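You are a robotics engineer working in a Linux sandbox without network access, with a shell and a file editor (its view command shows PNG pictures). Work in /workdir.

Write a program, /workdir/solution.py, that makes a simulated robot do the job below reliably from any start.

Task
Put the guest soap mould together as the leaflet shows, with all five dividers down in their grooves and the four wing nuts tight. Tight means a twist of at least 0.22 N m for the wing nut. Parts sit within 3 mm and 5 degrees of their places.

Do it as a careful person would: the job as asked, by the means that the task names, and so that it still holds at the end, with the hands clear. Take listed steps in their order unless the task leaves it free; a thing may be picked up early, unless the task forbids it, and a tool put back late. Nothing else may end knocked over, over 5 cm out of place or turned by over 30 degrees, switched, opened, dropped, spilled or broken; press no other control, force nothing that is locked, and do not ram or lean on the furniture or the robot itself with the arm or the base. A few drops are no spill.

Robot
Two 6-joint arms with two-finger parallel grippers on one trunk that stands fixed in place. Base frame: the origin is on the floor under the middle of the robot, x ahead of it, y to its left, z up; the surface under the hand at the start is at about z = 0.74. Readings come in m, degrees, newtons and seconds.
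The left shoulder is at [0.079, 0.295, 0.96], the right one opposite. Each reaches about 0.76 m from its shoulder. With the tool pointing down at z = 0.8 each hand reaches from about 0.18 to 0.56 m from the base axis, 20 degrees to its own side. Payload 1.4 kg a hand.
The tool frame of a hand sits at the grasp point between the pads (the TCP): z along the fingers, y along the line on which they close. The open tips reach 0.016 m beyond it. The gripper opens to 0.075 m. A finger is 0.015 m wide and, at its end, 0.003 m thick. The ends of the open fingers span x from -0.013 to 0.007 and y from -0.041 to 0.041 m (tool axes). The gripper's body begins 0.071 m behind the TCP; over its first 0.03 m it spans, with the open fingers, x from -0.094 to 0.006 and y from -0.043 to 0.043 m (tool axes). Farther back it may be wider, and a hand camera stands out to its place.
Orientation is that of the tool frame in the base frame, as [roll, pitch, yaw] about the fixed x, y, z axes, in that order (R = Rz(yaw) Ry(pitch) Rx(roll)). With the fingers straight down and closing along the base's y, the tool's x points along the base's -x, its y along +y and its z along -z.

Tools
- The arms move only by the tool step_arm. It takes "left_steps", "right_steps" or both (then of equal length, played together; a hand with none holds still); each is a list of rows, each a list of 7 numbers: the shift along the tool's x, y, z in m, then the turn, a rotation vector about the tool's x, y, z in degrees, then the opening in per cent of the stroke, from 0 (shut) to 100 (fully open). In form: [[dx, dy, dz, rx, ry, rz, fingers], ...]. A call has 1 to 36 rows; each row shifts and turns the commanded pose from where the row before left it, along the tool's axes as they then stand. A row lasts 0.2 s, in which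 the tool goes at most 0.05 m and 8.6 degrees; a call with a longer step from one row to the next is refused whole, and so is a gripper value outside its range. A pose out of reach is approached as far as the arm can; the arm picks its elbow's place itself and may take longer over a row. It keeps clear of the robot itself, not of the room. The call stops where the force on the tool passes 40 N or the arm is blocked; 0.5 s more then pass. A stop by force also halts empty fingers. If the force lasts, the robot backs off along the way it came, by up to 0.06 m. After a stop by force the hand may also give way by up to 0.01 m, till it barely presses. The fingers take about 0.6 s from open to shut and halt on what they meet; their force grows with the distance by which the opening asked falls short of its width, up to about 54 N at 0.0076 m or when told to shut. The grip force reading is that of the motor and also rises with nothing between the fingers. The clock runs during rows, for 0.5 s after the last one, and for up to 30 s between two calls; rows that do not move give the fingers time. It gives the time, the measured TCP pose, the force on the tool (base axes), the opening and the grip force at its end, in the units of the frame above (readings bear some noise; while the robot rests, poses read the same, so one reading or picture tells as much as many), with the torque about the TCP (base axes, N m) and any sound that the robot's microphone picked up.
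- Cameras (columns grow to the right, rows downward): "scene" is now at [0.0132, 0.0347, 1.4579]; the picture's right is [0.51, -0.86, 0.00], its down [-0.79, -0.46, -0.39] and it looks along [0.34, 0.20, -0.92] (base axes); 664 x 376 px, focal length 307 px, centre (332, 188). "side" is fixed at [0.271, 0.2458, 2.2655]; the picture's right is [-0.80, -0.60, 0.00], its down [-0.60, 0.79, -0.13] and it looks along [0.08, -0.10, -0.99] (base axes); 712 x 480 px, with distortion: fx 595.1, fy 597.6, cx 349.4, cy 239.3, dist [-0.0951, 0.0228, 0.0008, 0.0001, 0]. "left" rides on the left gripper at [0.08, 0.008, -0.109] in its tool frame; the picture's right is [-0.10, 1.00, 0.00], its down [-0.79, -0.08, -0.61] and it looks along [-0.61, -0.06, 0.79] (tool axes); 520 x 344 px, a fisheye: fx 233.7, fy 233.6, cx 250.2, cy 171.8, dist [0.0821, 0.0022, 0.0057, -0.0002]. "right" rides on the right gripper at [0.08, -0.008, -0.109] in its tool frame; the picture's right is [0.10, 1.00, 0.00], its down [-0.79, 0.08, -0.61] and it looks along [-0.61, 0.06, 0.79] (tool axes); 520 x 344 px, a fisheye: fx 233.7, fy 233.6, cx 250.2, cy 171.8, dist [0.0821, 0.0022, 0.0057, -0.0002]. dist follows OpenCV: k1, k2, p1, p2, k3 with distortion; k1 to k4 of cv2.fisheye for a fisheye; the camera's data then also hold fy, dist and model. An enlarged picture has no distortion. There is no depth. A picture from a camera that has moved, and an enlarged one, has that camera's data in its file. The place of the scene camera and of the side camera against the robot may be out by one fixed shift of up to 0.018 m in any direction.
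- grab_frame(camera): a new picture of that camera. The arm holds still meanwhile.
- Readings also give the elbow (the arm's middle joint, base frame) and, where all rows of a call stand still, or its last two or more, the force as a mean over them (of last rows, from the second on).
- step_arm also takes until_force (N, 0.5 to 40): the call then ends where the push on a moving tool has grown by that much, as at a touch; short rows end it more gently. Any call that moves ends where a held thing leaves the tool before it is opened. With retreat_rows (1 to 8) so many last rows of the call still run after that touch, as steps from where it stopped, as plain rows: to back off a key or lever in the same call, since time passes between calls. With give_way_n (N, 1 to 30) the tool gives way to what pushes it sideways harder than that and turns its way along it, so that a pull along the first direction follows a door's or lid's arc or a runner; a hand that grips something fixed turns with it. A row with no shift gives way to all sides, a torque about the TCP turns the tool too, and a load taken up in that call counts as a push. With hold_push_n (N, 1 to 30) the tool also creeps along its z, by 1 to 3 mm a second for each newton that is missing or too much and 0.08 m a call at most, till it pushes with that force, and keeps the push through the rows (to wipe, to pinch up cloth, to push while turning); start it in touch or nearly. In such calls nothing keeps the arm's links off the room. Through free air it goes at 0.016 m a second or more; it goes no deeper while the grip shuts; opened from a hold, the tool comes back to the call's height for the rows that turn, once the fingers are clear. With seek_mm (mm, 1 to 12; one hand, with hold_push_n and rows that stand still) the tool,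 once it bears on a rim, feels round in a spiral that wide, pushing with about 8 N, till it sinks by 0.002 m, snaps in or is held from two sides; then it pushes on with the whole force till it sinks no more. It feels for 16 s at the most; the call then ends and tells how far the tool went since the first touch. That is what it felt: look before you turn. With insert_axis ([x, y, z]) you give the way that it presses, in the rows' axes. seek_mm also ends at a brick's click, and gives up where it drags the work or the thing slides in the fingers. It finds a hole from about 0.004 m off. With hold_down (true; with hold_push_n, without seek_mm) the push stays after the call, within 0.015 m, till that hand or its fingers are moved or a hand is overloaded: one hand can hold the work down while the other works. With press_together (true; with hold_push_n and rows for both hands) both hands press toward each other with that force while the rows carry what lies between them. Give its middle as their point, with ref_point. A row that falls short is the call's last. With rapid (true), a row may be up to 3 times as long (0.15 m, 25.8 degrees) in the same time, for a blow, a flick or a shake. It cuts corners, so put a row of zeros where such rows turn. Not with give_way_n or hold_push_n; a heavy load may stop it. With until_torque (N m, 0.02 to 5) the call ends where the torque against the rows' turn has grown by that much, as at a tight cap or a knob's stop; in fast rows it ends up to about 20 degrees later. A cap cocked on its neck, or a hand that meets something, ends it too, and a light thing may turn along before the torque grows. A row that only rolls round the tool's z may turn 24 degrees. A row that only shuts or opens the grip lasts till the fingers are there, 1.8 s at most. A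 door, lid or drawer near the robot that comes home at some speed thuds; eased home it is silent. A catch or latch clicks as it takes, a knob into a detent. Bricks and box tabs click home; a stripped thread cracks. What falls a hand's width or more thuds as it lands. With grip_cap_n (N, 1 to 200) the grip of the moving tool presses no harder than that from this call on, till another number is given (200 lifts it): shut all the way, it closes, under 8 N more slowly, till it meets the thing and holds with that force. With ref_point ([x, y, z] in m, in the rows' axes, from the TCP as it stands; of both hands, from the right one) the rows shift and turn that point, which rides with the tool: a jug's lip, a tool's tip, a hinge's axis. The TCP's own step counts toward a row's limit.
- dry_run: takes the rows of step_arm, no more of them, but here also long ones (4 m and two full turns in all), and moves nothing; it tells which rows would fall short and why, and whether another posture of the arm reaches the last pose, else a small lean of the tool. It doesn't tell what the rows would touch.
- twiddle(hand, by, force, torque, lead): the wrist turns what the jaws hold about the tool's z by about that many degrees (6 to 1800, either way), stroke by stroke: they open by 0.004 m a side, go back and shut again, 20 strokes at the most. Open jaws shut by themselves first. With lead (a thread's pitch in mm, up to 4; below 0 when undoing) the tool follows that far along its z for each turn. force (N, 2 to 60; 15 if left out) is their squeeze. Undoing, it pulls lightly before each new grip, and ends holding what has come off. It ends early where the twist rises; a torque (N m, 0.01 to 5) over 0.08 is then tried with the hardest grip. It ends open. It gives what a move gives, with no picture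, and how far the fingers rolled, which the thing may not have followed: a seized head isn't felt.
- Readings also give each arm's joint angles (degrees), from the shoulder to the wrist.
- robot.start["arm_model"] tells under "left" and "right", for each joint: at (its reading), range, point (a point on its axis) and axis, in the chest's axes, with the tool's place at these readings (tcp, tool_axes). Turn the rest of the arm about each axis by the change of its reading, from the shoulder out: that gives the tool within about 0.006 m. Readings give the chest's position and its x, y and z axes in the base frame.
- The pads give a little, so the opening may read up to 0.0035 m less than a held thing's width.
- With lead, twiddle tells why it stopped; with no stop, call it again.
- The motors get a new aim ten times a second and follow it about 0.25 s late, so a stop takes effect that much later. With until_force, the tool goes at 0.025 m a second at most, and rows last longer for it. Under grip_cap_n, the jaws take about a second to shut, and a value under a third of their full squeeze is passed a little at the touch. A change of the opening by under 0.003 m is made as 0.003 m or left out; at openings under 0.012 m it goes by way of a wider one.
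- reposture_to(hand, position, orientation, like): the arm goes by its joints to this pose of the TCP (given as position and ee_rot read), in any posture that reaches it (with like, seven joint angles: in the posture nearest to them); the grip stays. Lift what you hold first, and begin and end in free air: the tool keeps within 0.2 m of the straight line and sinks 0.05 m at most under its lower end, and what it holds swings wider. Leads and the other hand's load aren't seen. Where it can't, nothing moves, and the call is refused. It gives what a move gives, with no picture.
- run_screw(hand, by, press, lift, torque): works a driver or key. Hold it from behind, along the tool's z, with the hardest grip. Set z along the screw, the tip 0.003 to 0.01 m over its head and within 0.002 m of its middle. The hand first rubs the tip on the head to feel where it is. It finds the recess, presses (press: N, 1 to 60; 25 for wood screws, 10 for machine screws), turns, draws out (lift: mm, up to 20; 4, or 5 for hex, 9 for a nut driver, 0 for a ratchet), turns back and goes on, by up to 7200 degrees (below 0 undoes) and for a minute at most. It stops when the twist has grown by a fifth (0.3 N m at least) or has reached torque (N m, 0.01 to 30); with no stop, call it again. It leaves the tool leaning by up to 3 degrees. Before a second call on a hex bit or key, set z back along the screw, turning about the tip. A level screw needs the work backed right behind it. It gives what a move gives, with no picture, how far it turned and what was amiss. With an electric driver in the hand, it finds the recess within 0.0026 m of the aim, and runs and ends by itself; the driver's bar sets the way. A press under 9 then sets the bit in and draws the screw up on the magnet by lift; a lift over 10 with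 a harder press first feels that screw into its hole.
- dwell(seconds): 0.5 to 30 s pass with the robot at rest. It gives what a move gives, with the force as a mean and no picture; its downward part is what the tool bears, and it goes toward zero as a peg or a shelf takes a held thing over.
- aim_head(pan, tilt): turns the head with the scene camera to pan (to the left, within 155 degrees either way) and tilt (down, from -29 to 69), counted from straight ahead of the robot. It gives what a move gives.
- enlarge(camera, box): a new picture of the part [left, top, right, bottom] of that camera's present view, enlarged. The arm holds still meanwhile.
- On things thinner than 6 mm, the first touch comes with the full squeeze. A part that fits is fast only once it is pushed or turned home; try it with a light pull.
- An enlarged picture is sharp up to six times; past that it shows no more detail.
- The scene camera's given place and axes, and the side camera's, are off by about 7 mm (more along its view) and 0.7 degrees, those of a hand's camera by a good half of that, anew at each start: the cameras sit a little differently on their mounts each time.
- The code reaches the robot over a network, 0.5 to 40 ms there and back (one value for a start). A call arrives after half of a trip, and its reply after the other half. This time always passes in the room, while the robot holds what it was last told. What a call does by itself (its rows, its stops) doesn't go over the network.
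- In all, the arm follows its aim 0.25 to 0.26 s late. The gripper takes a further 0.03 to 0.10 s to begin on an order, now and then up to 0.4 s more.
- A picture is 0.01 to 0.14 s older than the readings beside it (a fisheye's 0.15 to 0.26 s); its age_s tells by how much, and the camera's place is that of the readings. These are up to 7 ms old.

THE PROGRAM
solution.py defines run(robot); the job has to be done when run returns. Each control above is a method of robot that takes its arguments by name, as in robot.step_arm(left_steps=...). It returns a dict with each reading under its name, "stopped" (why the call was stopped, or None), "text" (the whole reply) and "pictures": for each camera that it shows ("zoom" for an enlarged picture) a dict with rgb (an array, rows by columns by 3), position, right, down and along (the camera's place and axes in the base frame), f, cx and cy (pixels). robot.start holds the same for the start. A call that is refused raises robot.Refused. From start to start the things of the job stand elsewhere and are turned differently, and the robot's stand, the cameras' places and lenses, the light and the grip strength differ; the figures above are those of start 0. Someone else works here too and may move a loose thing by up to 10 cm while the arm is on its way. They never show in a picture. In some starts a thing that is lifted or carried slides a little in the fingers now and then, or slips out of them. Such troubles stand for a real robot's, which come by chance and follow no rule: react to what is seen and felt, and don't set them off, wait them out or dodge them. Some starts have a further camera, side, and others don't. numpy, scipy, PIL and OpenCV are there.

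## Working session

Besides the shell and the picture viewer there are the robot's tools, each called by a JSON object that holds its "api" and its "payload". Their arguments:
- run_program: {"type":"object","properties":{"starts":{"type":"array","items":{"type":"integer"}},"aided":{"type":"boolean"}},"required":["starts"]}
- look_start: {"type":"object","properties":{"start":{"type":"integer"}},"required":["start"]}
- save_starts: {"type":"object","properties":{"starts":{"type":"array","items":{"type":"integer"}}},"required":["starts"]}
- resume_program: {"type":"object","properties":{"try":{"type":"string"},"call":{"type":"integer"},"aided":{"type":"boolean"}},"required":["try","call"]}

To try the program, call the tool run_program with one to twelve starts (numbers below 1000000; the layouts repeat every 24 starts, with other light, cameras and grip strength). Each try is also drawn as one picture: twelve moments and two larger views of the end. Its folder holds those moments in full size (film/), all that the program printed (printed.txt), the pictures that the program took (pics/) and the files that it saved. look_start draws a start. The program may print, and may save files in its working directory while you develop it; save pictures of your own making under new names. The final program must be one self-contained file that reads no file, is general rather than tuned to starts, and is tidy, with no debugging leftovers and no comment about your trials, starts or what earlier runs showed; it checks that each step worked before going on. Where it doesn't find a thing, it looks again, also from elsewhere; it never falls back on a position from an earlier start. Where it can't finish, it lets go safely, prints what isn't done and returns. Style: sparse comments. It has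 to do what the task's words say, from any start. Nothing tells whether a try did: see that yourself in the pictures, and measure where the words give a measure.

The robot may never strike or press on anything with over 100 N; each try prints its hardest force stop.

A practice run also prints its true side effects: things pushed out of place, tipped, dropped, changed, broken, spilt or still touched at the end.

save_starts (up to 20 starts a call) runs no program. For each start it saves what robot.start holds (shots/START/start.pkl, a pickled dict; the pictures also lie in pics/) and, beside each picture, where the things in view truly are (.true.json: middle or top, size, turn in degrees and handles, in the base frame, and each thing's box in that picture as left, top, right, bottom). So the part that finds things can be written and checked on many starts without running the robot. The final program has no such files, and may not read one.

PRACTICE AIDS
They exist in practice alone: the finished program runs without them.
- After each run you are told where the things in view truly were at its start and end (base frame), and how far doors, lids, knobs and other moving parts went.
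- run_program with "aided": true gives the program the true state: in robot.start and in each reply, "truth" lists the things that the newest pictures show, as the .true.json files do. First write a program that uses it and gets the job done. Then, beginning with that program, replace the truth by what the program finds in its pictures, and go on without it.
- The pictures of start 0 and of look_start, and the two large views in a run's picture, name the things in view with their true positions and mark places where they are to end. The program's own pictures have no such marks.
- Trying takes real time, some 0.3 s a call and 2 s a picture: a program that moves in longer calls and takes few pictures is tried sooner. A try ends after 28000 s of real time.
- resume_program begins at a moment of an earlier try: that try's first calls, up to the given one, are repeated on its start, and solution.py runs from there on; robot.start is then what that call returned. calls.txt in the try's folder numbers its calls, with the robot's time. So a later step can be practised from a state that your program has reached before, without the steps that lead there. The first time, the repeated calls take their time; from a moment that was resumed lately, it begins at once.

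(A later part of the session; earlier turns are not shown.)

View /workdir/pics/m.jpg

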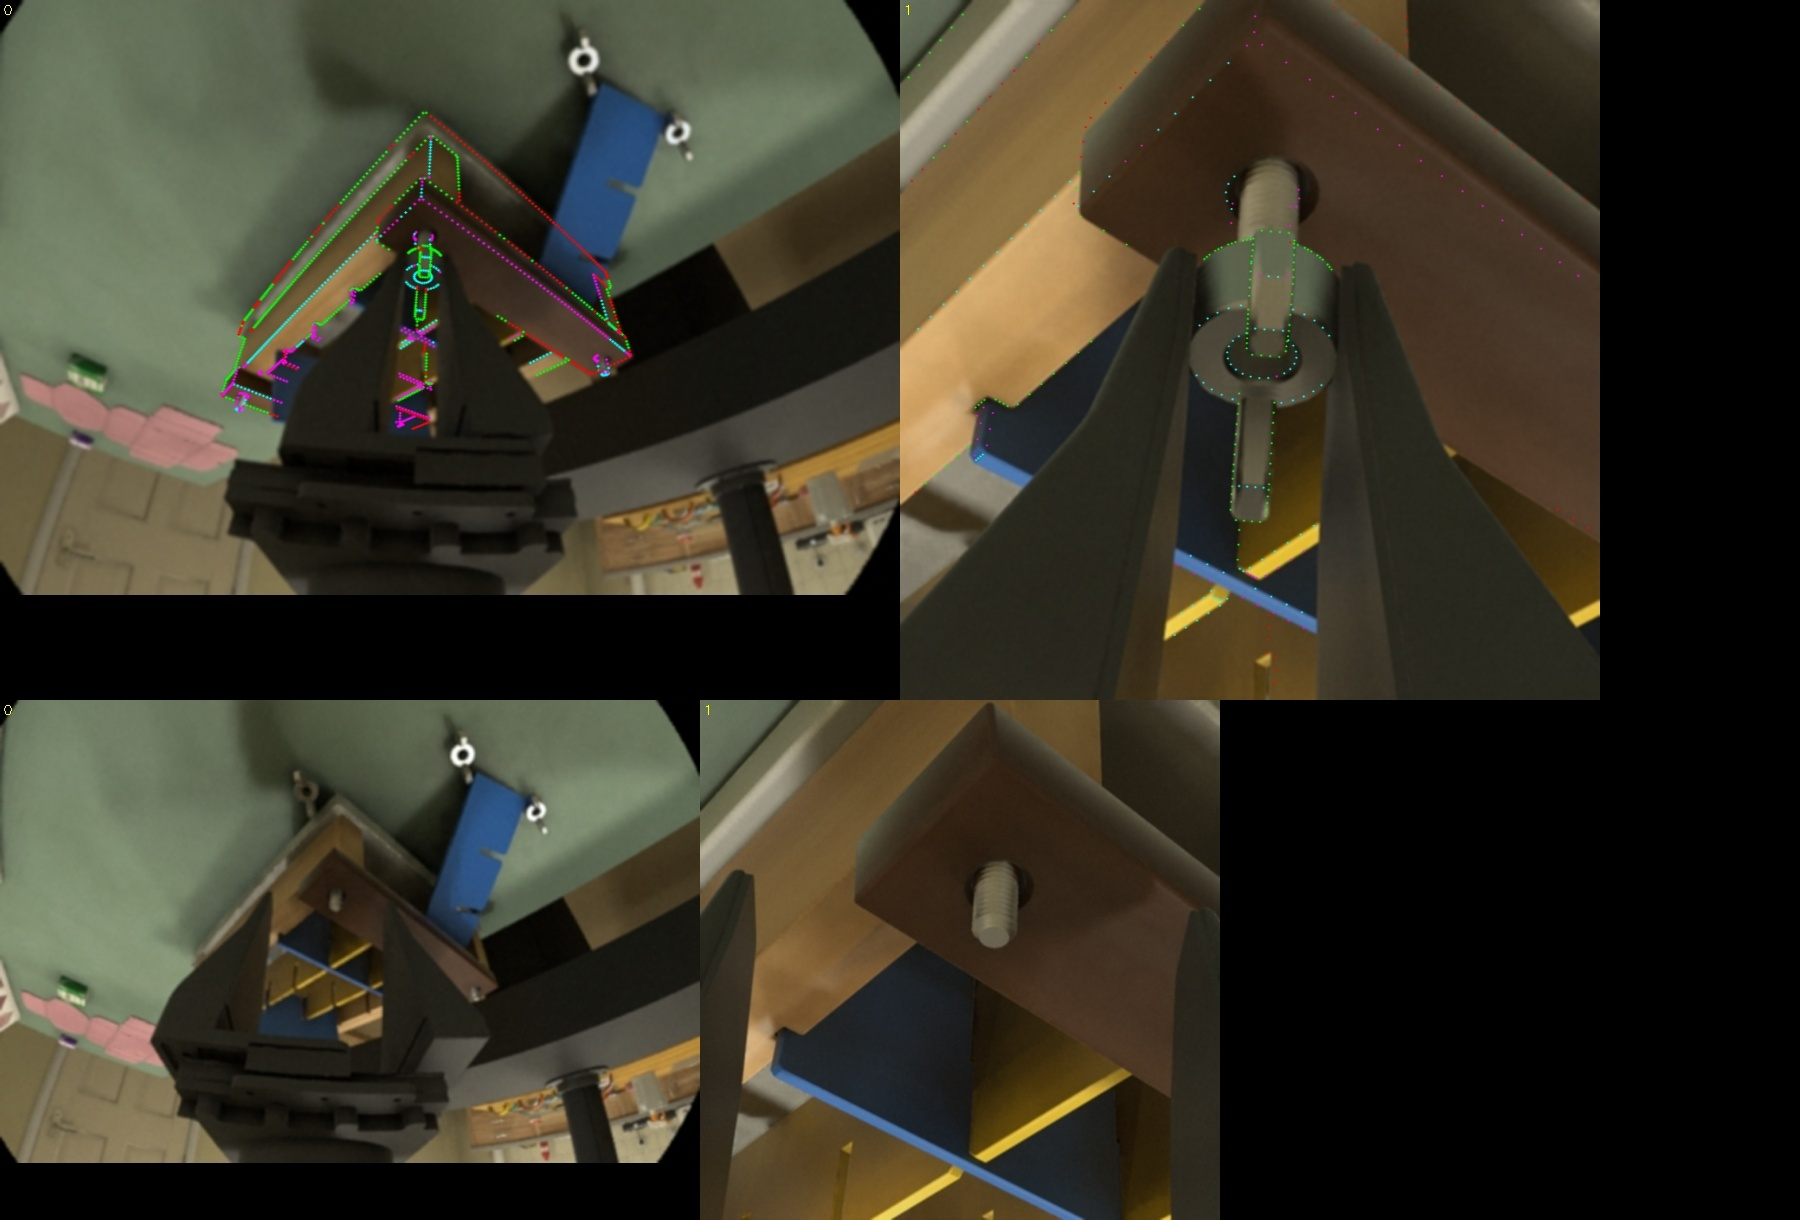

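```bash
cd /workdir; wc -l src/*; cat src/a_base.py src/b_shapes.py
```

```text
   93 src/a_base.py
  208 src/b_shapes.py
  345 src/c_vision.py
   57 src/d_chain.py
  200 src/e_arm.py
   97 src/f_world.py
  216 src/g_survey.py
  289 src/h_plan.py
  259 src/i_hands.py
   97 src/i_mate.py
   50 src/j_job.py
 1911 total
"""Assembles the guest soap mould with both arms, guided by model fits to the camera pictures."""
from functools import cached_property, lru_cache
from itertools import product

import cv2
import numpy as np
from scipy.optimize import linear_sum_assignment
from scipy.spatial import ConvexHull
from scipy.spatial.transform import Rotation

MM = 0.001
DEG = np.pi / 180
TABLE = 0.74
HANDS = ("left", "right")
UP = np.array([0.0, 0.0, 1.0])


class Trouble(Exception):
    pass


# ---------------------------------------------------------------- geometry

def rot(v):
    return cv2.Rodrigues(np.asarray(v, float))[0]


def rotvec(R):
    return Rotation.from_matrix(R).as_rotvec()


def pose(R=None, p=None):
    T = np.eye(4)
    if R is not None:
        T[:3, :3] = R
    if p is not None:
        T[:3, 3] = p
    return T


def shift(x=0.0, y=0.0, z=0.0):
    return pose(p=(x, y, z))


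def turn(x=0.0, y=0.0, z=0.0):
    return pose(rot((x, y, z)))


def flat(x, y, yaw, z=TABLE):
    return pose(rot((0, 0, yaw)), (x, y, z))


def inv(T):
    return pose(T[:3, :3].T, -T[:3, :3].T @ T[:3, 3])


def apply(T, X):
    return np.asarray(X, float) @ T[:3, :3].T + T[:3, 3]


def twist(v):
    return pose(rot(v[3:]), v[:3])


def untwist(T):
    return np.r_[T[:3, 3], rotvec(T[:3, :3])]


def yaw_of(T):
    return np.arctan2(T[1, 0], T[0, 0])


def wrap(a, period=2 * np.pi):
    return (a + period / 2) % period - period / 2


def unit(v):
    return v / np.maximum(np.linalg.norm(v, axis=-1, keepdims=True), 1e-12)


def nearest_rotation(M):
    u, _, v = np.linalg.svd(M)
    return u @ v


def blend(A, B, t):
    return A @ twist(t * untwist(inv(A) @ B))


def sigmas(*v):
    """Three lengths in mm and three angles in degrees."""
    return np.array(v, float) * ([MM] * 3 + [DEG] * 3)



# ---------------------------------------------------------------- shapes

GREEN, GREY, WOOD, BROWN, YELLOW, BLUE, OTHER, WHITE, BLACK, STEEL = range(10)
PLAIN, HOLE, ROD, RING = range(4)

PLATE = 19 * MM
WALL_H = 42 * MM
BAR_H = 15 * MM
HUB_H = 8.8 * MM
STUD_X, STUD_Y, STUD_TOP = 108.3 * MM, 72.2 * MM, 87 * MM
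CELL_X, CELL_Y, END_X = 43.3 * MM, 21.65 * MM, 91.1 * MM
SLOT, WIDE_SLOT = (4.3 * MM, 3.85 * MM), (13.1 * MM, 4.9 * MM)
RACK_PITCH, RACK_FLOOR = 35 * MM, 6 * MM
STROKE = 75 * MM
TIP = 16 * MM


class Solid:
    """A convex body."""

    def __init__(self, corners):
        self.corners = np.array(corners, float)
        self.planes = np.unique(ConvexHull(self.corners).equations.round(7), axis=0)

    def blocks(self, eye, X, inset):
        start = self.planes[:, :3] @ eye + self.planes[:, 3] + inset
        rate = (X - eye) @ self.planes[:, :3].T
        with np.errstate(divide="ignore", invalid="ignore"):
            t = -start / rate
        enter = np.where(rate < 0, t, 0.0).max(1)
        leave = np.where(rate >= 0, t, 1.0).min(1)
        return np.maximum(enter, 0) < np.minimum(leave, 1)

    def distance(self, X):
        return (X @ self.planes[:, :3].T + self.planes[:, 3]).max(-1)


def box(x0, x1, y0, y1, z0, z1):
    return Solid([(x, y, z) for x in (x0, x1) for y in (y0, y1) for z in (z0, z1)])


def post(x, y, z0, z1, radius):
    return Solid([(x + radius * np.cos(t), y + radius * np.sin(t), z) for t in np.arange(10) * np.pi / 5 for z in (z0, z1)])


class Shape:
    """Points along a part's edges, each with its direction and the normals of the two faces that meet there."""

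    def __init__(self, name, colour, size, spacing=3.1 * MM):
        self.name, self.colour, self.size, self.spacing = name, colour, np.array(size) * MM, spacing
        self.rows = np.zeros((0, 15))
        self.solids = []

    def add(self, P, along, a, b, radius, kind=PLAIN, colour=None):
        n = len(P)
        tail = [radius, kind, self.colour if colour is None else colour]
        self.rows = np.vstack([self.rows, np.hstack([P] + [np.broadcast_to(v, (n, 3)) for v in (along, a, b, tail)])])

    def edge(self, p, q, a, b, radius, kind=PLAIN, colour=None):
        p, q = np.array(p, float), np.array(q, float)
        length = np.linalg.norm(q - p)
        trim = min(0.25 * length, 0.4 * self.spacing)
        s = np.linspace(trim, length - trim, max(int(length / self.spacing) + 2, 4 if length > 3 * MM else 1)) / length
        self.add(p + s[:, None] * (q - p), (q - p) / length, a, b, radius, kind, colour)

    def prism(self, outline, lo, hi, radius, frame=np.eye(3)):
        """An anticlockwise outline, drawn out along the third of the frame's axes."""
        pts = np.array(outline, float) @ frame[:2]
        w = frame[2]
        steps = unit(np.roll(pts, -1, 0) - pts)
        normals = np.cross(steps, np.cross(frame[0], frame[1]))
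        for i, p in enumerate(pts):
            q = pts[(i + 1) % len(pts)]
            self.edge(p + lo * w, q + lo * w, -w, normals[i], radius)
            if hi is not None:
                self.edge(p + hi * w, q + hi * w, w, normals[i], radius)
                if normals[i - 1] @ steps[i] < -0.5:
                    self.edge(p + lo * w, p + hi * w, normals[i - 1], normals[i], radius)

    def ring(self, x, y, z, radius, kind=HOLE, colour=None, n=20):
        t = np.arange(n) * 2 * np.pi / n
        out = np.c_[np.cos(t), np.sin(t), np.zeros(n)]
        self.add(radius * out + (x, y, z), np.cross(UP, out), UP, -out if kind == HOLE else out, 0.0, kind, colour)

    def rod(self, x, y, z0, z1, radius):
        for side in (1, -1):
            self.edge((x, y, z0), (x, y, z1), (side, 0, 0), (0, 0, 0), radius, ROD, STEEL)

    @cached_property
    def hull(self):
        return Solid(np.vstack([solid.corners for solid in self.solids]))

    def block(self):
        (l, w, h) = self.size
        return box(-l / 2, l / 2, -w / 2, w / 2, 0, h)


UPRIGHT = np.array([(1.0, 0, 0), (0, 0, 1), (0, 1, 0)])


def rectangle(l, w):
    return [(-l / 2, -w / 2), (l / 2, -w / 2), (l / 2, w / 2), (-l / 2, w / 2)]


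def wall(name, size, grooves):
    """The grooves (middle, width, depth) are on the +y side."""
    s = Shape(name, WOOD, size)
    s.grooves = np.array(grooves)
    right, y = s.size[:2] / 2
    left = -right
    outline = rectangle(*s.size[:2])[:3]
    s.solids.append(box(left, right, -y, y - max(g[2] for g in grooves), 0, WALL_H))
    for x, w, d in sorted(grooves, reverse=True):
        outline += [(x + w / 2, y), (x + w / 2, y - d), (x - w / 2, y - d), (x - w / 2, y)]
        s.solids.append(box(x + w / 2, right, -y, y, 0, WALL_H))
        right = x - w / 2
    s.solids.append(box(left, right, -y, y, 0, WALL_H))
    s.prism(outline + [(left, y)], 0, WALL_H, 0.5 * MM)
    return s


def long_wall():
    s = wall("long wall", (244, 18, 42), [(k * CELL_X, *SLOT) for k in (-1, 0, 1)] + [(k * END_X, *WIDE_SLOT) for k in (-1, 1)])
    for k in (-1, 1):
        s.ring(k * STUD_X, 0, WALL_H - 0.8 * MM, 3.7 * MM)
    return s


def divider(name, colour, length, cuts, from_top):
    s = Shape(name, colour, (length, 3.2, 50.4))
    (l, t, _), h = s.size / 2, s.size[2]
    w, c, z = 2.2 * MM, 1.8 * MM, 24.5 * MM
    outline = [(-l, 0), (l, 0), (l, h)]
    for x in sorted(cuts, reverse=True):
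        outline += [(x + w + c, h), (x + w, h - c), (x + w, z), (x - w, z), (x - w, h - c), (x - w - c, h)]
    outline.append((-l, h))
    if not from_top:
        outline = [(x, h - z) for x, z in outline[::-1]]
    s.prism(outline, -t, t, 0.3 * MM, UPRIGHT)
    s.solids.append(s.block())
    return s


def plank(name, size):
    s = Shape(name, BROWN, size)
    s.prism(rectangle(*s.size[:2]), 0, s.size[2], 0.7 * MM)
    s.solids.append(s.block())
    return s


def clamp_bar():
    s = plank("clamp bar", (172.2, 30, 15))
    for k in (-1, 1):
        s.ring(k * STUD_Y, 0, BAR_H - 0.8 * MM, 3.85 * MM)
    return s


def mould_base():
    s = Shape("base", GREY, (248, 176, 19))
    s.prism(rectangle(*s.size[:2]), 3 * MM, PLATE, 2 * MM)
    s.solids.append(s.block())
    for x in (-STUD_X, STUD_X):
        for y in (-STUD_Y, STUD_Y):
            s.rod(x, y, PLATE + 2 * MM, STUD_TOP - 2 * MM, 3 * MM)
            s.ring(x, y, STUD_TOP, 2 * MM, RING, STEEL, 12)
            s.solids.append(post(x, y, PLATE, STUD_TOP, 3 * MM))
    return s


def wing_nut():
    s = Shape("wing nut", STEEL, (34, 15, 18), 1.3 * MM)
    s.ring(0, 0, HUB_H - 0.3 * MM, 7.0 * MM, RING, n=36)
    s.ring(0, 0, HUB_H - 0.4 * MM, 3.3 * MM, n=24)
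    s.prism([(7.4 * MM * np.cos(t), 7.4 * MM * np.sin(t)) for t in np.arange(30) * np.pi / 15], 0, None, 0.3 * MM)
    s.rod(0, 0, 0.5 * MM, HUB_H - 0.5 * MM, 7.2 * MM)
    s.solids.append(post(0, 0, 0, HUB_H - 0.4 * MM, 7.3 * MM))
    wing = np.array([(6.5, 2.6), (10.9, 3.2), (16.7, 9.2), (17, 15), (13.6, 18), (9.3, 17.1), (5.8, 8.4)]) * MM
    for outline in (wing, wing[::-1] * (-1, 1)):
        s.prism(outline, -1.7 * MM, 1.7 * MM, 0.4 * MM, UPRIGHT)
        s.solids.append(Solid([(x, y, z) for x, z in outline for y in (-1.7 * MM, 1.7 * MM)]))
    return s


def finger(side):
    """In the tool's frame with the jaws shut; sections are (z, x from, x to, thickness)."""
    s = Shape("finger", BLACK, (0, 0, 0), 1.0 * MM)
    sections = np.array(FINGER) * MM
    rings = [[(x, side * y, z) for x in (x0, x1) for y in (0, t)] for z, x0, x1, t in sections]
    s.solids = [Solid(a + b) for a, b in zip(rings, rings[1:])]
    (slant, _, inner, outer), (slant2, _, _, outer2) = rings[:2]
    X, Y = np.array([1.0, 0, 0]), np.array([0.0, side, 0])
    s.edge(outer, outer2, X, Y, 0.3 * MM)
    s.edge(inner, outer, X, UP, 0.3 * MM)
    s.edge(inner, slant, -Y, UP, 0.3 * MM)
    s.edge(slant, slant2, -Y, unit(UP - X), 0.3 * MM)
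    return s


FINGER = [(16, -3, 5, 3), (-4, -23, 6, 6.5), (-26, -46, 6.5, 15), (-52, -75, 7, 24), (-75, -90, 7, 24)]
SHAPES = dict(base=mould_base(), long=long_wall(), bar=clamp_bar(), nut=wing_nut(), rack=plank("rack", (70, 168.5, 19)),
              short=wall("short wall", (135, 12, 42), [(k * CELL_Y, *SLOT) for k in (-1, 1)]),
              yellow=divider("long divider", YELLOW, 177, (-CELL_X, 0, CELL_X), True),
              blue=divider("short divider", BLUE, 132.9, (-CELL_Y, CELL_Y), False))
FINGERS = {side: finger(side) for side in (-1, 1)}
PALM = Shape("palm", BLACK, (0, 0, 0))
PALM.solids.append(box(-0.094, 0.006, -0.045, 0.045, -0.2, -0.064))
```

```bash
cd /workdir; cat src/c_vision.py src/d_chain.py
```

```text
# ---------------------------------------------------------------- pictures

# Hues as (log red/green, log blue/green), counted from the table's hue: class, two ends of a line, spread.
HUES = [(GREEN, (-0.01, 0.02), (0.02, -0.06), 0.04), (GREY, (0.11, 0.14), (0.20, -0.08), 0.045),
        (WOOD, (0.29, -0.24), (0.58, -0.95), 0.075), (BROWN, (0.32, 0.03), (0.55, -0.27), 0.055),
        (YELLOW, (0.30, -1.05), (0.42, -2.6), 0.10), (BLUE, (-0.08, 0.36), (-0.65, 0.85), 0.10),
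        (OTHER, (0.38, 0.16), (0.9, 0.45), 0.04), (OTHER, (-0.25, -0.25), (-0.9, -0.75), 0.08),
        (OTHER, (0.25, 0.5), (0.8, 1.2), 0.08)]


def hue_table():
    a, b = np.meshgrid(np.arange(-100, 101) / 100, np.arange(-280, 131) / 100, indexing="ij")
    X = np.dstack([a, b])
    table = np.zeros(a.shape + (OTHER + 1,))
    for kind, p, q, spread in HUES:
        p, d = np.array(p), np.subtract(q, p)
        along = np.clip((X - p) @ d / (d @ d), 0, 1)
        table[..., kind] += (1 + np.sum((X - p - along[..., None] * d) ** 2, -1) / (4 * spread ** 2)) ** -4.0
    table[..., OTHER] += 1e-4
    return (table / table.sum(-1, keepdims=True)).astype(np.float32)


HUE_TABLE = hue_table()


def log_colour(rgb):
    v = np.log(rgb + 4.0)
    return v[..., 0] - v[..., 1], v[..., 2] - v[..., 1], v[..., 1]


class Picture:
    def __init__(self, shot, hue=None):
        self.rgb = cv2.GaussianBlur(shot["rgb"].astype(np.float32), (0, 0), 0.7)
        self.size = np.array(self.rgb.shape[1::-1])
        self.focal = np.array([shot["f"], shot.get("fy", shot["f"])])
        self.centre = np.array([shot["cx"], shot["cy"]]) - 0.5
        self.fisheye = shot["dist"] if shot.get("model") == "fisheye" else None
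        self.given = pose(nearest_rotation(np.array([shot["right"], shot["down"], shot["along"]]).T), shot["position"])
        self.find_table(hue)

    def find_table(self, hue):
        """The table's hue and brightness set the white balance."""
        a, b, light = (v.ravel() for v in log_colour(cv2.resize(self.rgb, None, fx=0.25, fy=0.25, interpolation=cv2.INTER_AREA)))
        lit = light > 3.4
        if hue is None:
            count = np.histogram2d(a[lit], b[lit], bins=(50, 70), range=((-0.35, 0.15), (-0.55, 0.15)))[0]
            count = cv2.GaussianBlur(count, (0, 0), 1.5)
            peaks = np.argwhere((count == cv2.dilate(count, np.ones((5, 5)))) & (count > 0.12 * count.max()))
            hue = peaks[0] / 100 + (-0.345, -0.545) if len(peaks) else np.array([-0.12, -0.2])
        near = lit & (np.hypot(a - hue[0], (b - hue[1]) / 1.5) < 0.045)
        self.hue = np.array([np.median(a[near]), np.median(b[near])]) if near.mean() > 0.03 else hue
        self.light = np.median(light[near]) if near.mean() > 0.03 else np.percentile(light, 60) - 0.3

    def classify(self, rgb):
        a, b, light = log_colour(rgb)
        i = np.clip((a - self.hue[0]) * 100 + 100.5, 0, 200).astype(int)
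        j = np.clip((b - self.hue[1]) * 100 + 280.5, 0, 410).astype(int)
        p = HUE_TABLE[i, j]
        light = light - self.light
        white = p[..., GREY] * np.clip((light + 0.35) / 0.3, 0, 1)
        black = (p[..., GREY] + 0.5 * p[..., OTHER]) * np.clip((-0.3 - light) / 0.3, 0, 1)
        p[..., BROWN] += p[..., WOOD] * np.clip((-0.7 - light) / 0.3, 0, 1) * (b - self.hue[1] > -0.42)
        return np.concatenate([p, np.stack([white, black, np.ones_like(white)], -1)], -1)

    @cached_property
    def grain(self):
        """The direction of the edges as a doubled angle, of length one where they are clear."""
        gx, gy = (cv2.Sobel(self.rgb, -1, *d, scale=0.125) for d in ((1, 0), (0, 1)))
        xx, yy, xy = (gx * gx).sum(2), (gy * gy).sum(2), (gx * gy).sum(2)
        return np.dstack([xx - yy, 2 * xy]) / (xx + yy + (0.018 * (np.linalg.norm(self.rgb, axis=2) + 25)) ** 2)[..., None]

    def project(self, X):
        """Pixels of points given in the camera's frame."""
        if self.fisheye is None:
            return X[..., :2] / np.maximum(X[..., 2:], 1e-4) * self.focal + self.centre
        r = np.maximum(np.hypot(X[..., 0], X[..., 1]), 1e-9)
        t = np.arctan2(r, X[..., 2])
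        bent = t * np.polyval(np.r_[self.fisheye[::-1], 1.0], np.minimum(t * t, 2.0))
        return X[..., :2] * (bent / r)[..., None] * self.focal + self.centre

    def inside(self, uv, margin=0):
        ok = np.all((uv >= margin) & (uv <= self.size - 1 - margin), -1)
        if self.fisheye is not None:
            ok &= np.linalg.norm((uv - self.centre) / self.focal, axis=-1) < 1.12
        return ok

    def sample(self, uv):
        uv = uv.astype(np.float32)
        return cv2.remap(self.rgb, uv[..., 0], uv[..., 1], cv2.INTER_LINEAR, borderMode=cv2.BORDER_REPLICATE)


# ---------------------------------------------------------------- model fitting

class Node:
    """A frame or a part, placed relative to its parent, with a belief about where it is."""

    def __init__(self, T, shape=None, parent=None):
        self.T, self.shape, self.parent = T, shape, parent

    @property
    def world(self):
        return self.T if self.parent is None else self.parent.world @ self.T

    def chain(self):
        return [self] + ([] if self.parent is None else self.parent.chain())

    def attach(self, parent):
        T = self.world
        self.parent, self.T = parent, T if parent is None else inv(parent.world) @ T


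class View:
    """Pictures taken from one place; `hiding` are bodies that are in the way but are not fitted."""

    def __init__(self, camera, pictures, hiding=()):
        self.camera, self.pictures, self.hiding = camera, pictures, list(hiding)


def hidden(part, eye, X, inset):
    T = inv(part.world)
    eye, X = apply(T, eye), apply(T, X)
    near = part.shape.hull.blocks(eye, X, inset)
    if near.any() and len(part.shape.solids) > 1:
        near[near] = np.any([solid.blocks(eye, X[near], inset) for solid in part.shape.solids], 0)
    return near


def visible_edges(part, view, others):
    """The part's edge points that the camera sees: place, outward direction (part's frame), kind and colour."""
    rows = part.shape.rows
    eye = apply(inv(part.world), view.camera.world[:3, 3])
    P, along, a, b = rows[:, :3], rows[:, 3:6], rows[:, 6:9], rows[:, 9:12]
    radius, kind = rows[:, 12:13], rows[:, 13]
    sight = unit(eye - P)
    fa, fb = np.sum(a * sight, 1), np.sum(b * sight, 1)
    out = unit(np.cross(along, sight))
    rod, hole = kind == ROD, kind == HOLE
    out *= np.where(rod, a[:, 0], np.sign(np.sum(out * np.where(hole[:, None], b, a + b), 1)))[:, None]
    rim = np.minimum(fa, fb) < 0.0
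    held = part.parent is not None and part.parent is view.camera.parent and part.shape.colour != BLACK
    bisector = unit(a + b)
    axis = P - radius * bisector / np.maximum(np.sum(bisector * a, 1, keepdims=True), 0.5)
    X = np.where(rod[:, None], P + radius * out, axis + radius * np.where(rim[:, None], out, bisector))
    keep = np.where(hole | (kind == RING), fa > 0.3, rod | np.where(rim, np.maximum(fa, fb) > 0.0, np.minimum(fa, fb) > (0.05 if held else 0.15)))
    keep &= np.abs(np.sum(along * sight, 1)) < 0.96
    index = np.flatnonzero(keep)
    world = apply(part.world, X[index])
    exempt = (kind[index] != PLAIN) & (part.shape.colour != STEEL)
    eye = view.camera.world[:3, 3]
    beyond = world + 0.12 * unit(world - eye) + 0.001 * out[index] @ part.world[:3, :3].T
    seen = ~hidden(part, eye, world, 0.45 * MM) | exempt
    alike = np.zeros(len(index), bool)
    for other in others:
        if other is not part:
            seen &= ~hidden(other, eye, world, -0.3 * MM)
            if other.shape.colour == part.shape.colour:
                alike |= hidden(other, eye, beyond, 0.0)
    for other in view.hiding:
        seen &= ~hidden(other, eye, world, -1.0 * MM)
    index, alike = index[seen], alike[seen]
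    return dict(X=X[index], along=along[index], out=out[index], rim=rim[index] & ~alike & (kind[index] == PLAIN),
                kind=kind[index], colour=rows[index, 14].astype(int), index=index, freedom=np.sqrt(1 - 0.97 * held * out[index, 1] ** 2))


def find_edges(picture, T, edges, reach):
    """Looks across each edge point for the nearest likely edge of the picture, within about `reach` metres."""
    X = apply(T, edges["X"])
    uv = picture.project(X)
    tangent = unit(picture.project(X + 1e-4 * edges["along"] @ T[:3, :3].T) - uv)
    normal = np.c_[-tangent[:, 1], tangent[:, 0]]
    scale = np.sum((picture.project(X + 1e-4 * edges["out"] @ T[:3, :3].T) - uv) * normal, 1) / 1e-4
    normal *= np.sign(scale)[:, None]
    scale = np.abs(scale)
    index = np.flatnonzero(picture.inside(uv, 4) & (X[:, 2] > 0.02))
    if not len(index):
        return None
    uv, tangent, normal, scale = uv[index], tangent[index], normal[index], scale[index]
    spread = np.clip(np.maximum(reach * edges["freedom"][index], 0.45 * MM) * scale, 1.0, 45)
    half = int(np.ceil(2 * spread.max())) + 4
    s = np.arange(-half, half + 1.0)
    line = uv[:, None] + s[None, :, None] * normal[:, None]
    width = np.clip(0.0004 * scale, 0.7, 3)[:, None, None] * tangent[:, None]
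    rgb = sum(picture.sample(line + k * width) for k in (-1, 0, 1)) / 3
    slope = np.linalg.norm(rgb[:, 2:] - rgb[:, :-2], axis=2)
    contrast = (slope / (np.linalg.norm(rgb[:, 1:-1], axis=2) + 25))[:, 2:-2]
    classes = picture.classify(rgb)
    colour = edges["colour"][index, None]
    own = np.take_along_axis(classes, colour[..., None], 2)[..., 0]
    own = own + (colour == YELLOW) * 0.4 * classes[..., WOOD] + (colour == BROWN) * 0.3 * classes[..., WOOD]
    inner = np.maximum.reduce([own[:, :-6], own[:, 1:-5], own[:, 2:-4]])
    outer = np.minimum(own[:, 6:], own[:, 5:-1])
    darker = rgb[:, 5:-1].sum(2) < rgb[:, 1:-5].sum(2)
    rim, kind = edges["rim"][index, None], edges["kind"][index, None]
    fits = np.where(rim, inner * (1 - 0.92 * outer), np.where(kind == HOLE, inner * darker, 0.5 * np.minimum(inner, np.maximum(outer, 0.2))))
    fits = np.where(colour == STEEL, 0.8, fits)
    s = s[3:-3]
    peak = (slope[:, 2:-2] >= slope[:, 1:-3]) & (slope[:, 2:-2] > slope[:, 3:-1]) & picture.inside(line[:, 3:-3], 1)
    worth = peak * fits * np.clip((contrast - 0.015) / 0.08, 0, 1)
    score = worth * (0.6 + contrast) * np.exp(-0.5 * (s / spread[:, None]) ** 2) * (np.abs(s) <= 2 * spread[:, None] + 0.5)
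    best = score.argmax(1)
    k = np.arange(len(best))
    lo, mid, hi = (slope[k, best + i] for i in (1, 2, 3))
    offset = s[best] + np.clip(0.5 * (lo - hi) / np.minimum(lo - 2 * mid + hi, -1e-6), -0.5, 0.5)
    return dict(index=index, normal=normal, scale=scale, uv=uv + offset[:, None] * normal,
                worth=np.where(score[k, best] > 0, worth[k, best], 0.0))


class Fit:
    """Moves the loose nodes until the parts' edges lie on those in the views.

    `loose` maps a node to its sigmas or covariance, or to a pair of that and its expected pose.
    """

    def __init__(self, views, parts, loose, scenery=(), reaches=(4, 2, 1, 0.5)):
        self.nodes = list(loose)
        self.priors = [v if isinstance(v, tuple) else (v, n.T.copy()) for n, v in loose.items()]
        others = list(parts) + [p for p in scenery if p not in parts]
        edges = None
        for i, reach in enumerate(reaches):
            if i % 2 == 0:
                edges = [(view, part, visible_edges(part, view, others)) for view in views for part in parts]
            self.matches = []
            for view, part, e in edges:
                for picture in view.pictures:
                    m = find_edges(picture, inv(view.camera.world) @ part.world, e, reach * MM)
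                    if m is not None:
                        m.update(view=view, part=part, picture=picture, X=e["X"][m["index"]], rim=e["rim"][m["index"]],
                                 kind=e["kind"][m["index"]], row=e["index"][m["index"]])
                        self.matches.append(m)
            for narrow in (1.0, 0.5, 0.3):
                self.step(reach * MM * narrow)

    def step(self, tolerance):
        n = 6 * len(self.nodes)
        H, g = np.zeros((n, n)), np.zeros(n)
        for m in self.matches:
            camera, picture = m["view"].camera, m["picture"]
            world = apply(m["part"].world, m["X"])
            X = apply(inv(camera.world), world)
            uv = picture.project(X)
            error = np.sum((uv - m["uv"]) * m["normal"], 1)
            slope = np.stack([np.sum((picture.project(X + 1e-5 * e) - uv) * m["normal"], 1) / 1e-5 for e in np.eye(3)], 1)
            slope = slope @ camera.world[:3, :3].T
            noise = np.hypot(0.35, m["scale"] * np.where(m["rim"], 0.10, 0.25) * MM)
            weight = m["worth"] / (1 + (error / np.hypot(noise, tolerance * m["scale"])) ** 2) ** 2 / noise ** 2 / 6
            J = np.zeros((len(X), n))
            for sign, chain in ((1, m["part"].chain()), (-1, camera.chain())):
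                for node in chain:
                    if node in self.nodes:
                        k = 6 * self.nodes.index(node)
                        local = slope @ node.world[:3, :3]
                        J[:, k:k + 6] += sign * np.hstack([local, np.cross(apply(inv(node.world), world), local)])
            H += J.T @ (J * weight[:, None])
            g += J.T @ (weight * error)
            m.update(error=error, J=J, weight=weight, slope=slope)
        for k, (node, (sigma, expected)) in enumerate(zip(self.nodes, self.priors)):
            k = slice(6 * k, 6 * k + 6)
            A = np.kron(np.eye(2), expected[:3, :3].T @ node.T[:3, :3])
            W = A.T @ np.linalg.inv(sigma if sigma.ndim == 2 else np.diag(sigma ** 2 + 1e-12))
            H[k, k] += W @ A
            g[k] += W @ untwist(inv(expected) @ node.T)
        self.cov = np.linalg.inv(H)
        for node, d in zip(self.nodes, (-self.cov @ g).reshape(-1, 6)):
            node.T = node.T @ twist(d)

    def support(self, part, rims=True):
        """The share of the part's visible edge points that lie on an edge of the picture, and how many do."""
        hits = [((m["worth"] > 0.15) & (np.abs(m["error"]) < np.hypot(0.8, 0.5 * MM * m["scale"])))[m["rim"] | (not rims)]
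                for m in self.matches if m["part"] is part]
        hits = np.concatenate(hits) if hits else np.zeros(0)
        return (hits.mean() if len(hits) else 0.0), int(hits.sum())

    def doubt(self, node):
        k = 6 * self.nodes.index(node)
        return self.cov[k:k + 6, k:k + 6]


def swing_onto(view, parts, node, span=7 * DEG):
    """Turns `node` about the camera so that the parts' outlines meet their colours in the first picture."""
    picture, Tc = view.pictures[0], view.camera.world
    maps = cv2.GaussianBlur(picture.classify(picture.rgb), (0, 0), 2.0)
    X, sign, colour = [], [], []
    for part in parts:
        e = visible_edges(part, view, parts)
        for side in (-1, 1):
            X.append(apply(inv(Tc) @ part.world, e["X"] + side * 0.003 * e["out"])[e["rim"]][::3])
            colour.append(e["colour"][e["rim"]][::3])
            sign.append(np.full(len(X[-1]), -side))
    X, sign, colour = np.vstack(X), np.concatenate(sign), np.concatenate(colour)
    keep = picture.inside(picture.project(X), 10)
    X, sign, colour = X[keep], sign[keep], colour[keep]
    best = np.zeros(3)
    for half, n, rolls in ((span, 17, 5), (span / 6, 7, 5)):
        steps = np.linspace(-half, half, n)
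        turns = best + np.array([(a, b, c) for a in steps for b in steps for c in np.linspace(-half, half, rolls) * 0.7])
        uv = picture.project(X @ Rotation.from_rotvec(turns).as_matrix())
        u, v = np.clip(uv + 0.5, 0, picture.size - 1).astype(int).transpose(2, 0, 1)
        best = turns[np.argmax((maps[v, u, colour] * sign).sum(1))]
    node.T = Tc @ pose(rot(best)) @ inv(Tc) @ node.T


def grid(x=0.0, y=0.0, z=0.0, step=0.5 * MM):
    axes = [np.arange(-round(v / step), round(v / step) + 1) * step for v in (x, y, z)]
    return np.stack(np.meshgrid(*axes, indexing="ij"), -1).reshape(-1, 3)


def search(view, part, others, turns, shifts, step=0.5 * MM):
    """Moves the part by the turn and shift, in its own frame, at which its edges best follow the picture's."""
    picture, start = view.pictures[-1], part.T
    frame = inv(view.camera.world) @ part.world
    field = cv2.GaussianBlur(picture.grain, (0, 0), max(0.5, 0.4 * step * picture.focal[0] / np.linalg.norm(frame[:3, 3])))
    best = (-1.0, start)
    for R in turns:
        part.T = start @ R
        edges = visible_edges(part, view, others)
        X = apply(frame @ R, edges["X"])
        t = unit(picture.project(X + 1e-4 * edges["along"] @ (frame @ R)[:3, :3].T) - picture.project(X))
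        uv = picture.project(X + (shifts @ frame[:3, :3].T)[:, None]).astype(np.float32)
        if len(X) > 10:
            found = cv2.remap(field, uv[..., 0], uv[..., 1], cv2.INTER_LINEAR)
            score = (found[..., 0] * (t[:, 1] ** 2 - t[:, 0] ** 2) - found[..., 1] * 2 * t[:, 0] * t[:, 1]).sum(1)
            score /= max(picture.inside(picture.project(X)).sum(), 10)
            best = max(best, (score.max(), start @ pose(p=shifts[score.argmax()]) @ R), key=lambda b: b[0])
    part.T = best[1]
    return best[0]


def groove_side(view, wall, others):
    """How much more the wall's top is notched on its grooved side than on the other, from -1 to 1."""
    picture, (x, w, d) = view.pictures[0], wall.shape.grooves.T
    contrast = []
    for side in (1, -1):
        spots = np.array([np.c_[x + k * (w / 2 + 3 * MM), side * (wall.shape.size[1] / 2 - 0.55 * d), np.full(len(x), WALL_H)] for k in (-1, 0, 1)])
        X = apply(wall.world, spots)
        uv = picture.project(apply(inv(view.camera.world), X))
        seen = picture.inside(uv, 2).all(0)
        for other in list(others) + view.hiding:
            if other is not wall:
                seen &= ~hidden(other, view.camera.world[:3, 3], X.reshape(-1, 3), -MM).reshape(3, -1).any(0)
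        rgb = np.log(picture.sample(uv) + 10)
        contrast.append(np.where(seen, np.linalg.norm(rgb[::2] - rgb[1], axis=2).min(0), np.nan))
    both = np.isfinite(contrast).all(0)
    a, b = np.array(contrast)[:, both].sum(1)
    return (a - b) / (a + b + 0.15)


# ---------------------------------------------------------------- kinematics

def reading_pose(reply, hand):
    return pose(Rotation.from_euler("xyz", reply[hand + "_ee_rot"], degrees=True).as_matrix(), reply[hand + "_position"])


class Chain:
    """One arm's geometry. The angles are swing, shoulder, elbow (0 when straight), wrist pitch, wrist roll and twist."""

    def __init__(self, start, hand):
        model, used = start["arm_model"][hand], [0, 1, 3, 4, 5, 6]
        chest = np.array(start["chest position"])
        P, last = np.array(model["point"])[used] + chest, unit(np.array(model["axis"][6]))
        tool = pose(nearest_rotation(np.array(model["tool_axes"]).T), chest + model["tcp"])
        wrist = P[5] + last * ((P[4] - P[5]) @ last)
        self.root = np.r_[P[0, :2], P[1, 2]]
        self.offset = np.linalg.norm(P[1, :2] - P[0, :2])
        self.links = np.linalg.norm(np.diff([P[1], P[2], P[3], wrist], axis=0), axis=1)
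        self.hand = -apply(inv(tool), wrist) * (1, 0, 1)
        self.limits = np.radians(model["range"])[used]
        self.limits[1:4] += (self.angles(tool) - np.radians(model["at"])[used])[1:4, None]
        self.limits[[0, 4, 5]] -= self.limits[[0, 4, 5]].mean(1, keepdims=True)

    def frames(self, q):
        """The tool's pose, and a point and the axis of each joint."""
        out, side = np.array([np.cos(q[0]), np.sin(q[0]), 0]), np.array([-np.sin(q[0]), np.cos(q[0]), 0])
        pitch = np.cumsum(q[1:4])
        steps = self.links[:, None] * (np.outer(np.sin(pitch), out) + np.outer(np.cos(pitch), UP))
        P = np.cumsum(np.vstack([self.root, self.offset * out, steps, np.zeros(3)]), 0)
        W = rot(q[0] * UP) @ rot((0, pitch[2], 0))
        R = W @ rot((q[4], 0, 0)) @ rot(q[5] * UP)
        return pose(R, P[5] + R @ self.hand), P, np.array([UP, side, side, side, W[:, 0], R[:, 2]])

    def pose(self, q):
        return self.frames(q)[0]

    def solve(self, T):
        """The angles for any number of poses, and how much reach is left over in metres."""
        R = T[..., :3, :3]
        wrist = T[..., :3, 3] - R @ self.hand - self.root
        swing = np.arctan2(wrist[..., 1], wrist[..., 0])
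        c, s = np.cos(swing)[..., None], np.sin(swing)[..., None]
        out, side = c * R[..., 0, :] + s * R[..., 1, :], c * R[..., 1, :] - s * R[..., 0, :]
        pitch = np.arctan2(out[..., 2], R[..., 2, 2]) % (2 * np.pi)
        a, b, w = self.links
        r = np.hypot(wrist[..., 0], wrist[..., 1]) - self.offset - w * np.sin(pitch)
        z = wrist[..., 2] - w * np.cos(pitch)
        elbow = np.arccos(np.clip((r * r + z * z - a * a - b * b) / (2 * a * b), -1, 1))
        shoulder = np.arctan2(r, z) - np.arctan2(b * np.sin(elbow), a + b * np.cos(elbow))
        q = [swing, shoulder, elbow, pitch - shoulder - elbow, -np.arcsin(np.clip(side[..., 2], -1, 1)),
             np.arctan2(side[..., 0], side[..., 1])]
        return np.stack(q, -1), a + b - np.hypot(r, z)

    def angles(self, T):
        return self.solve(T)[0]
```

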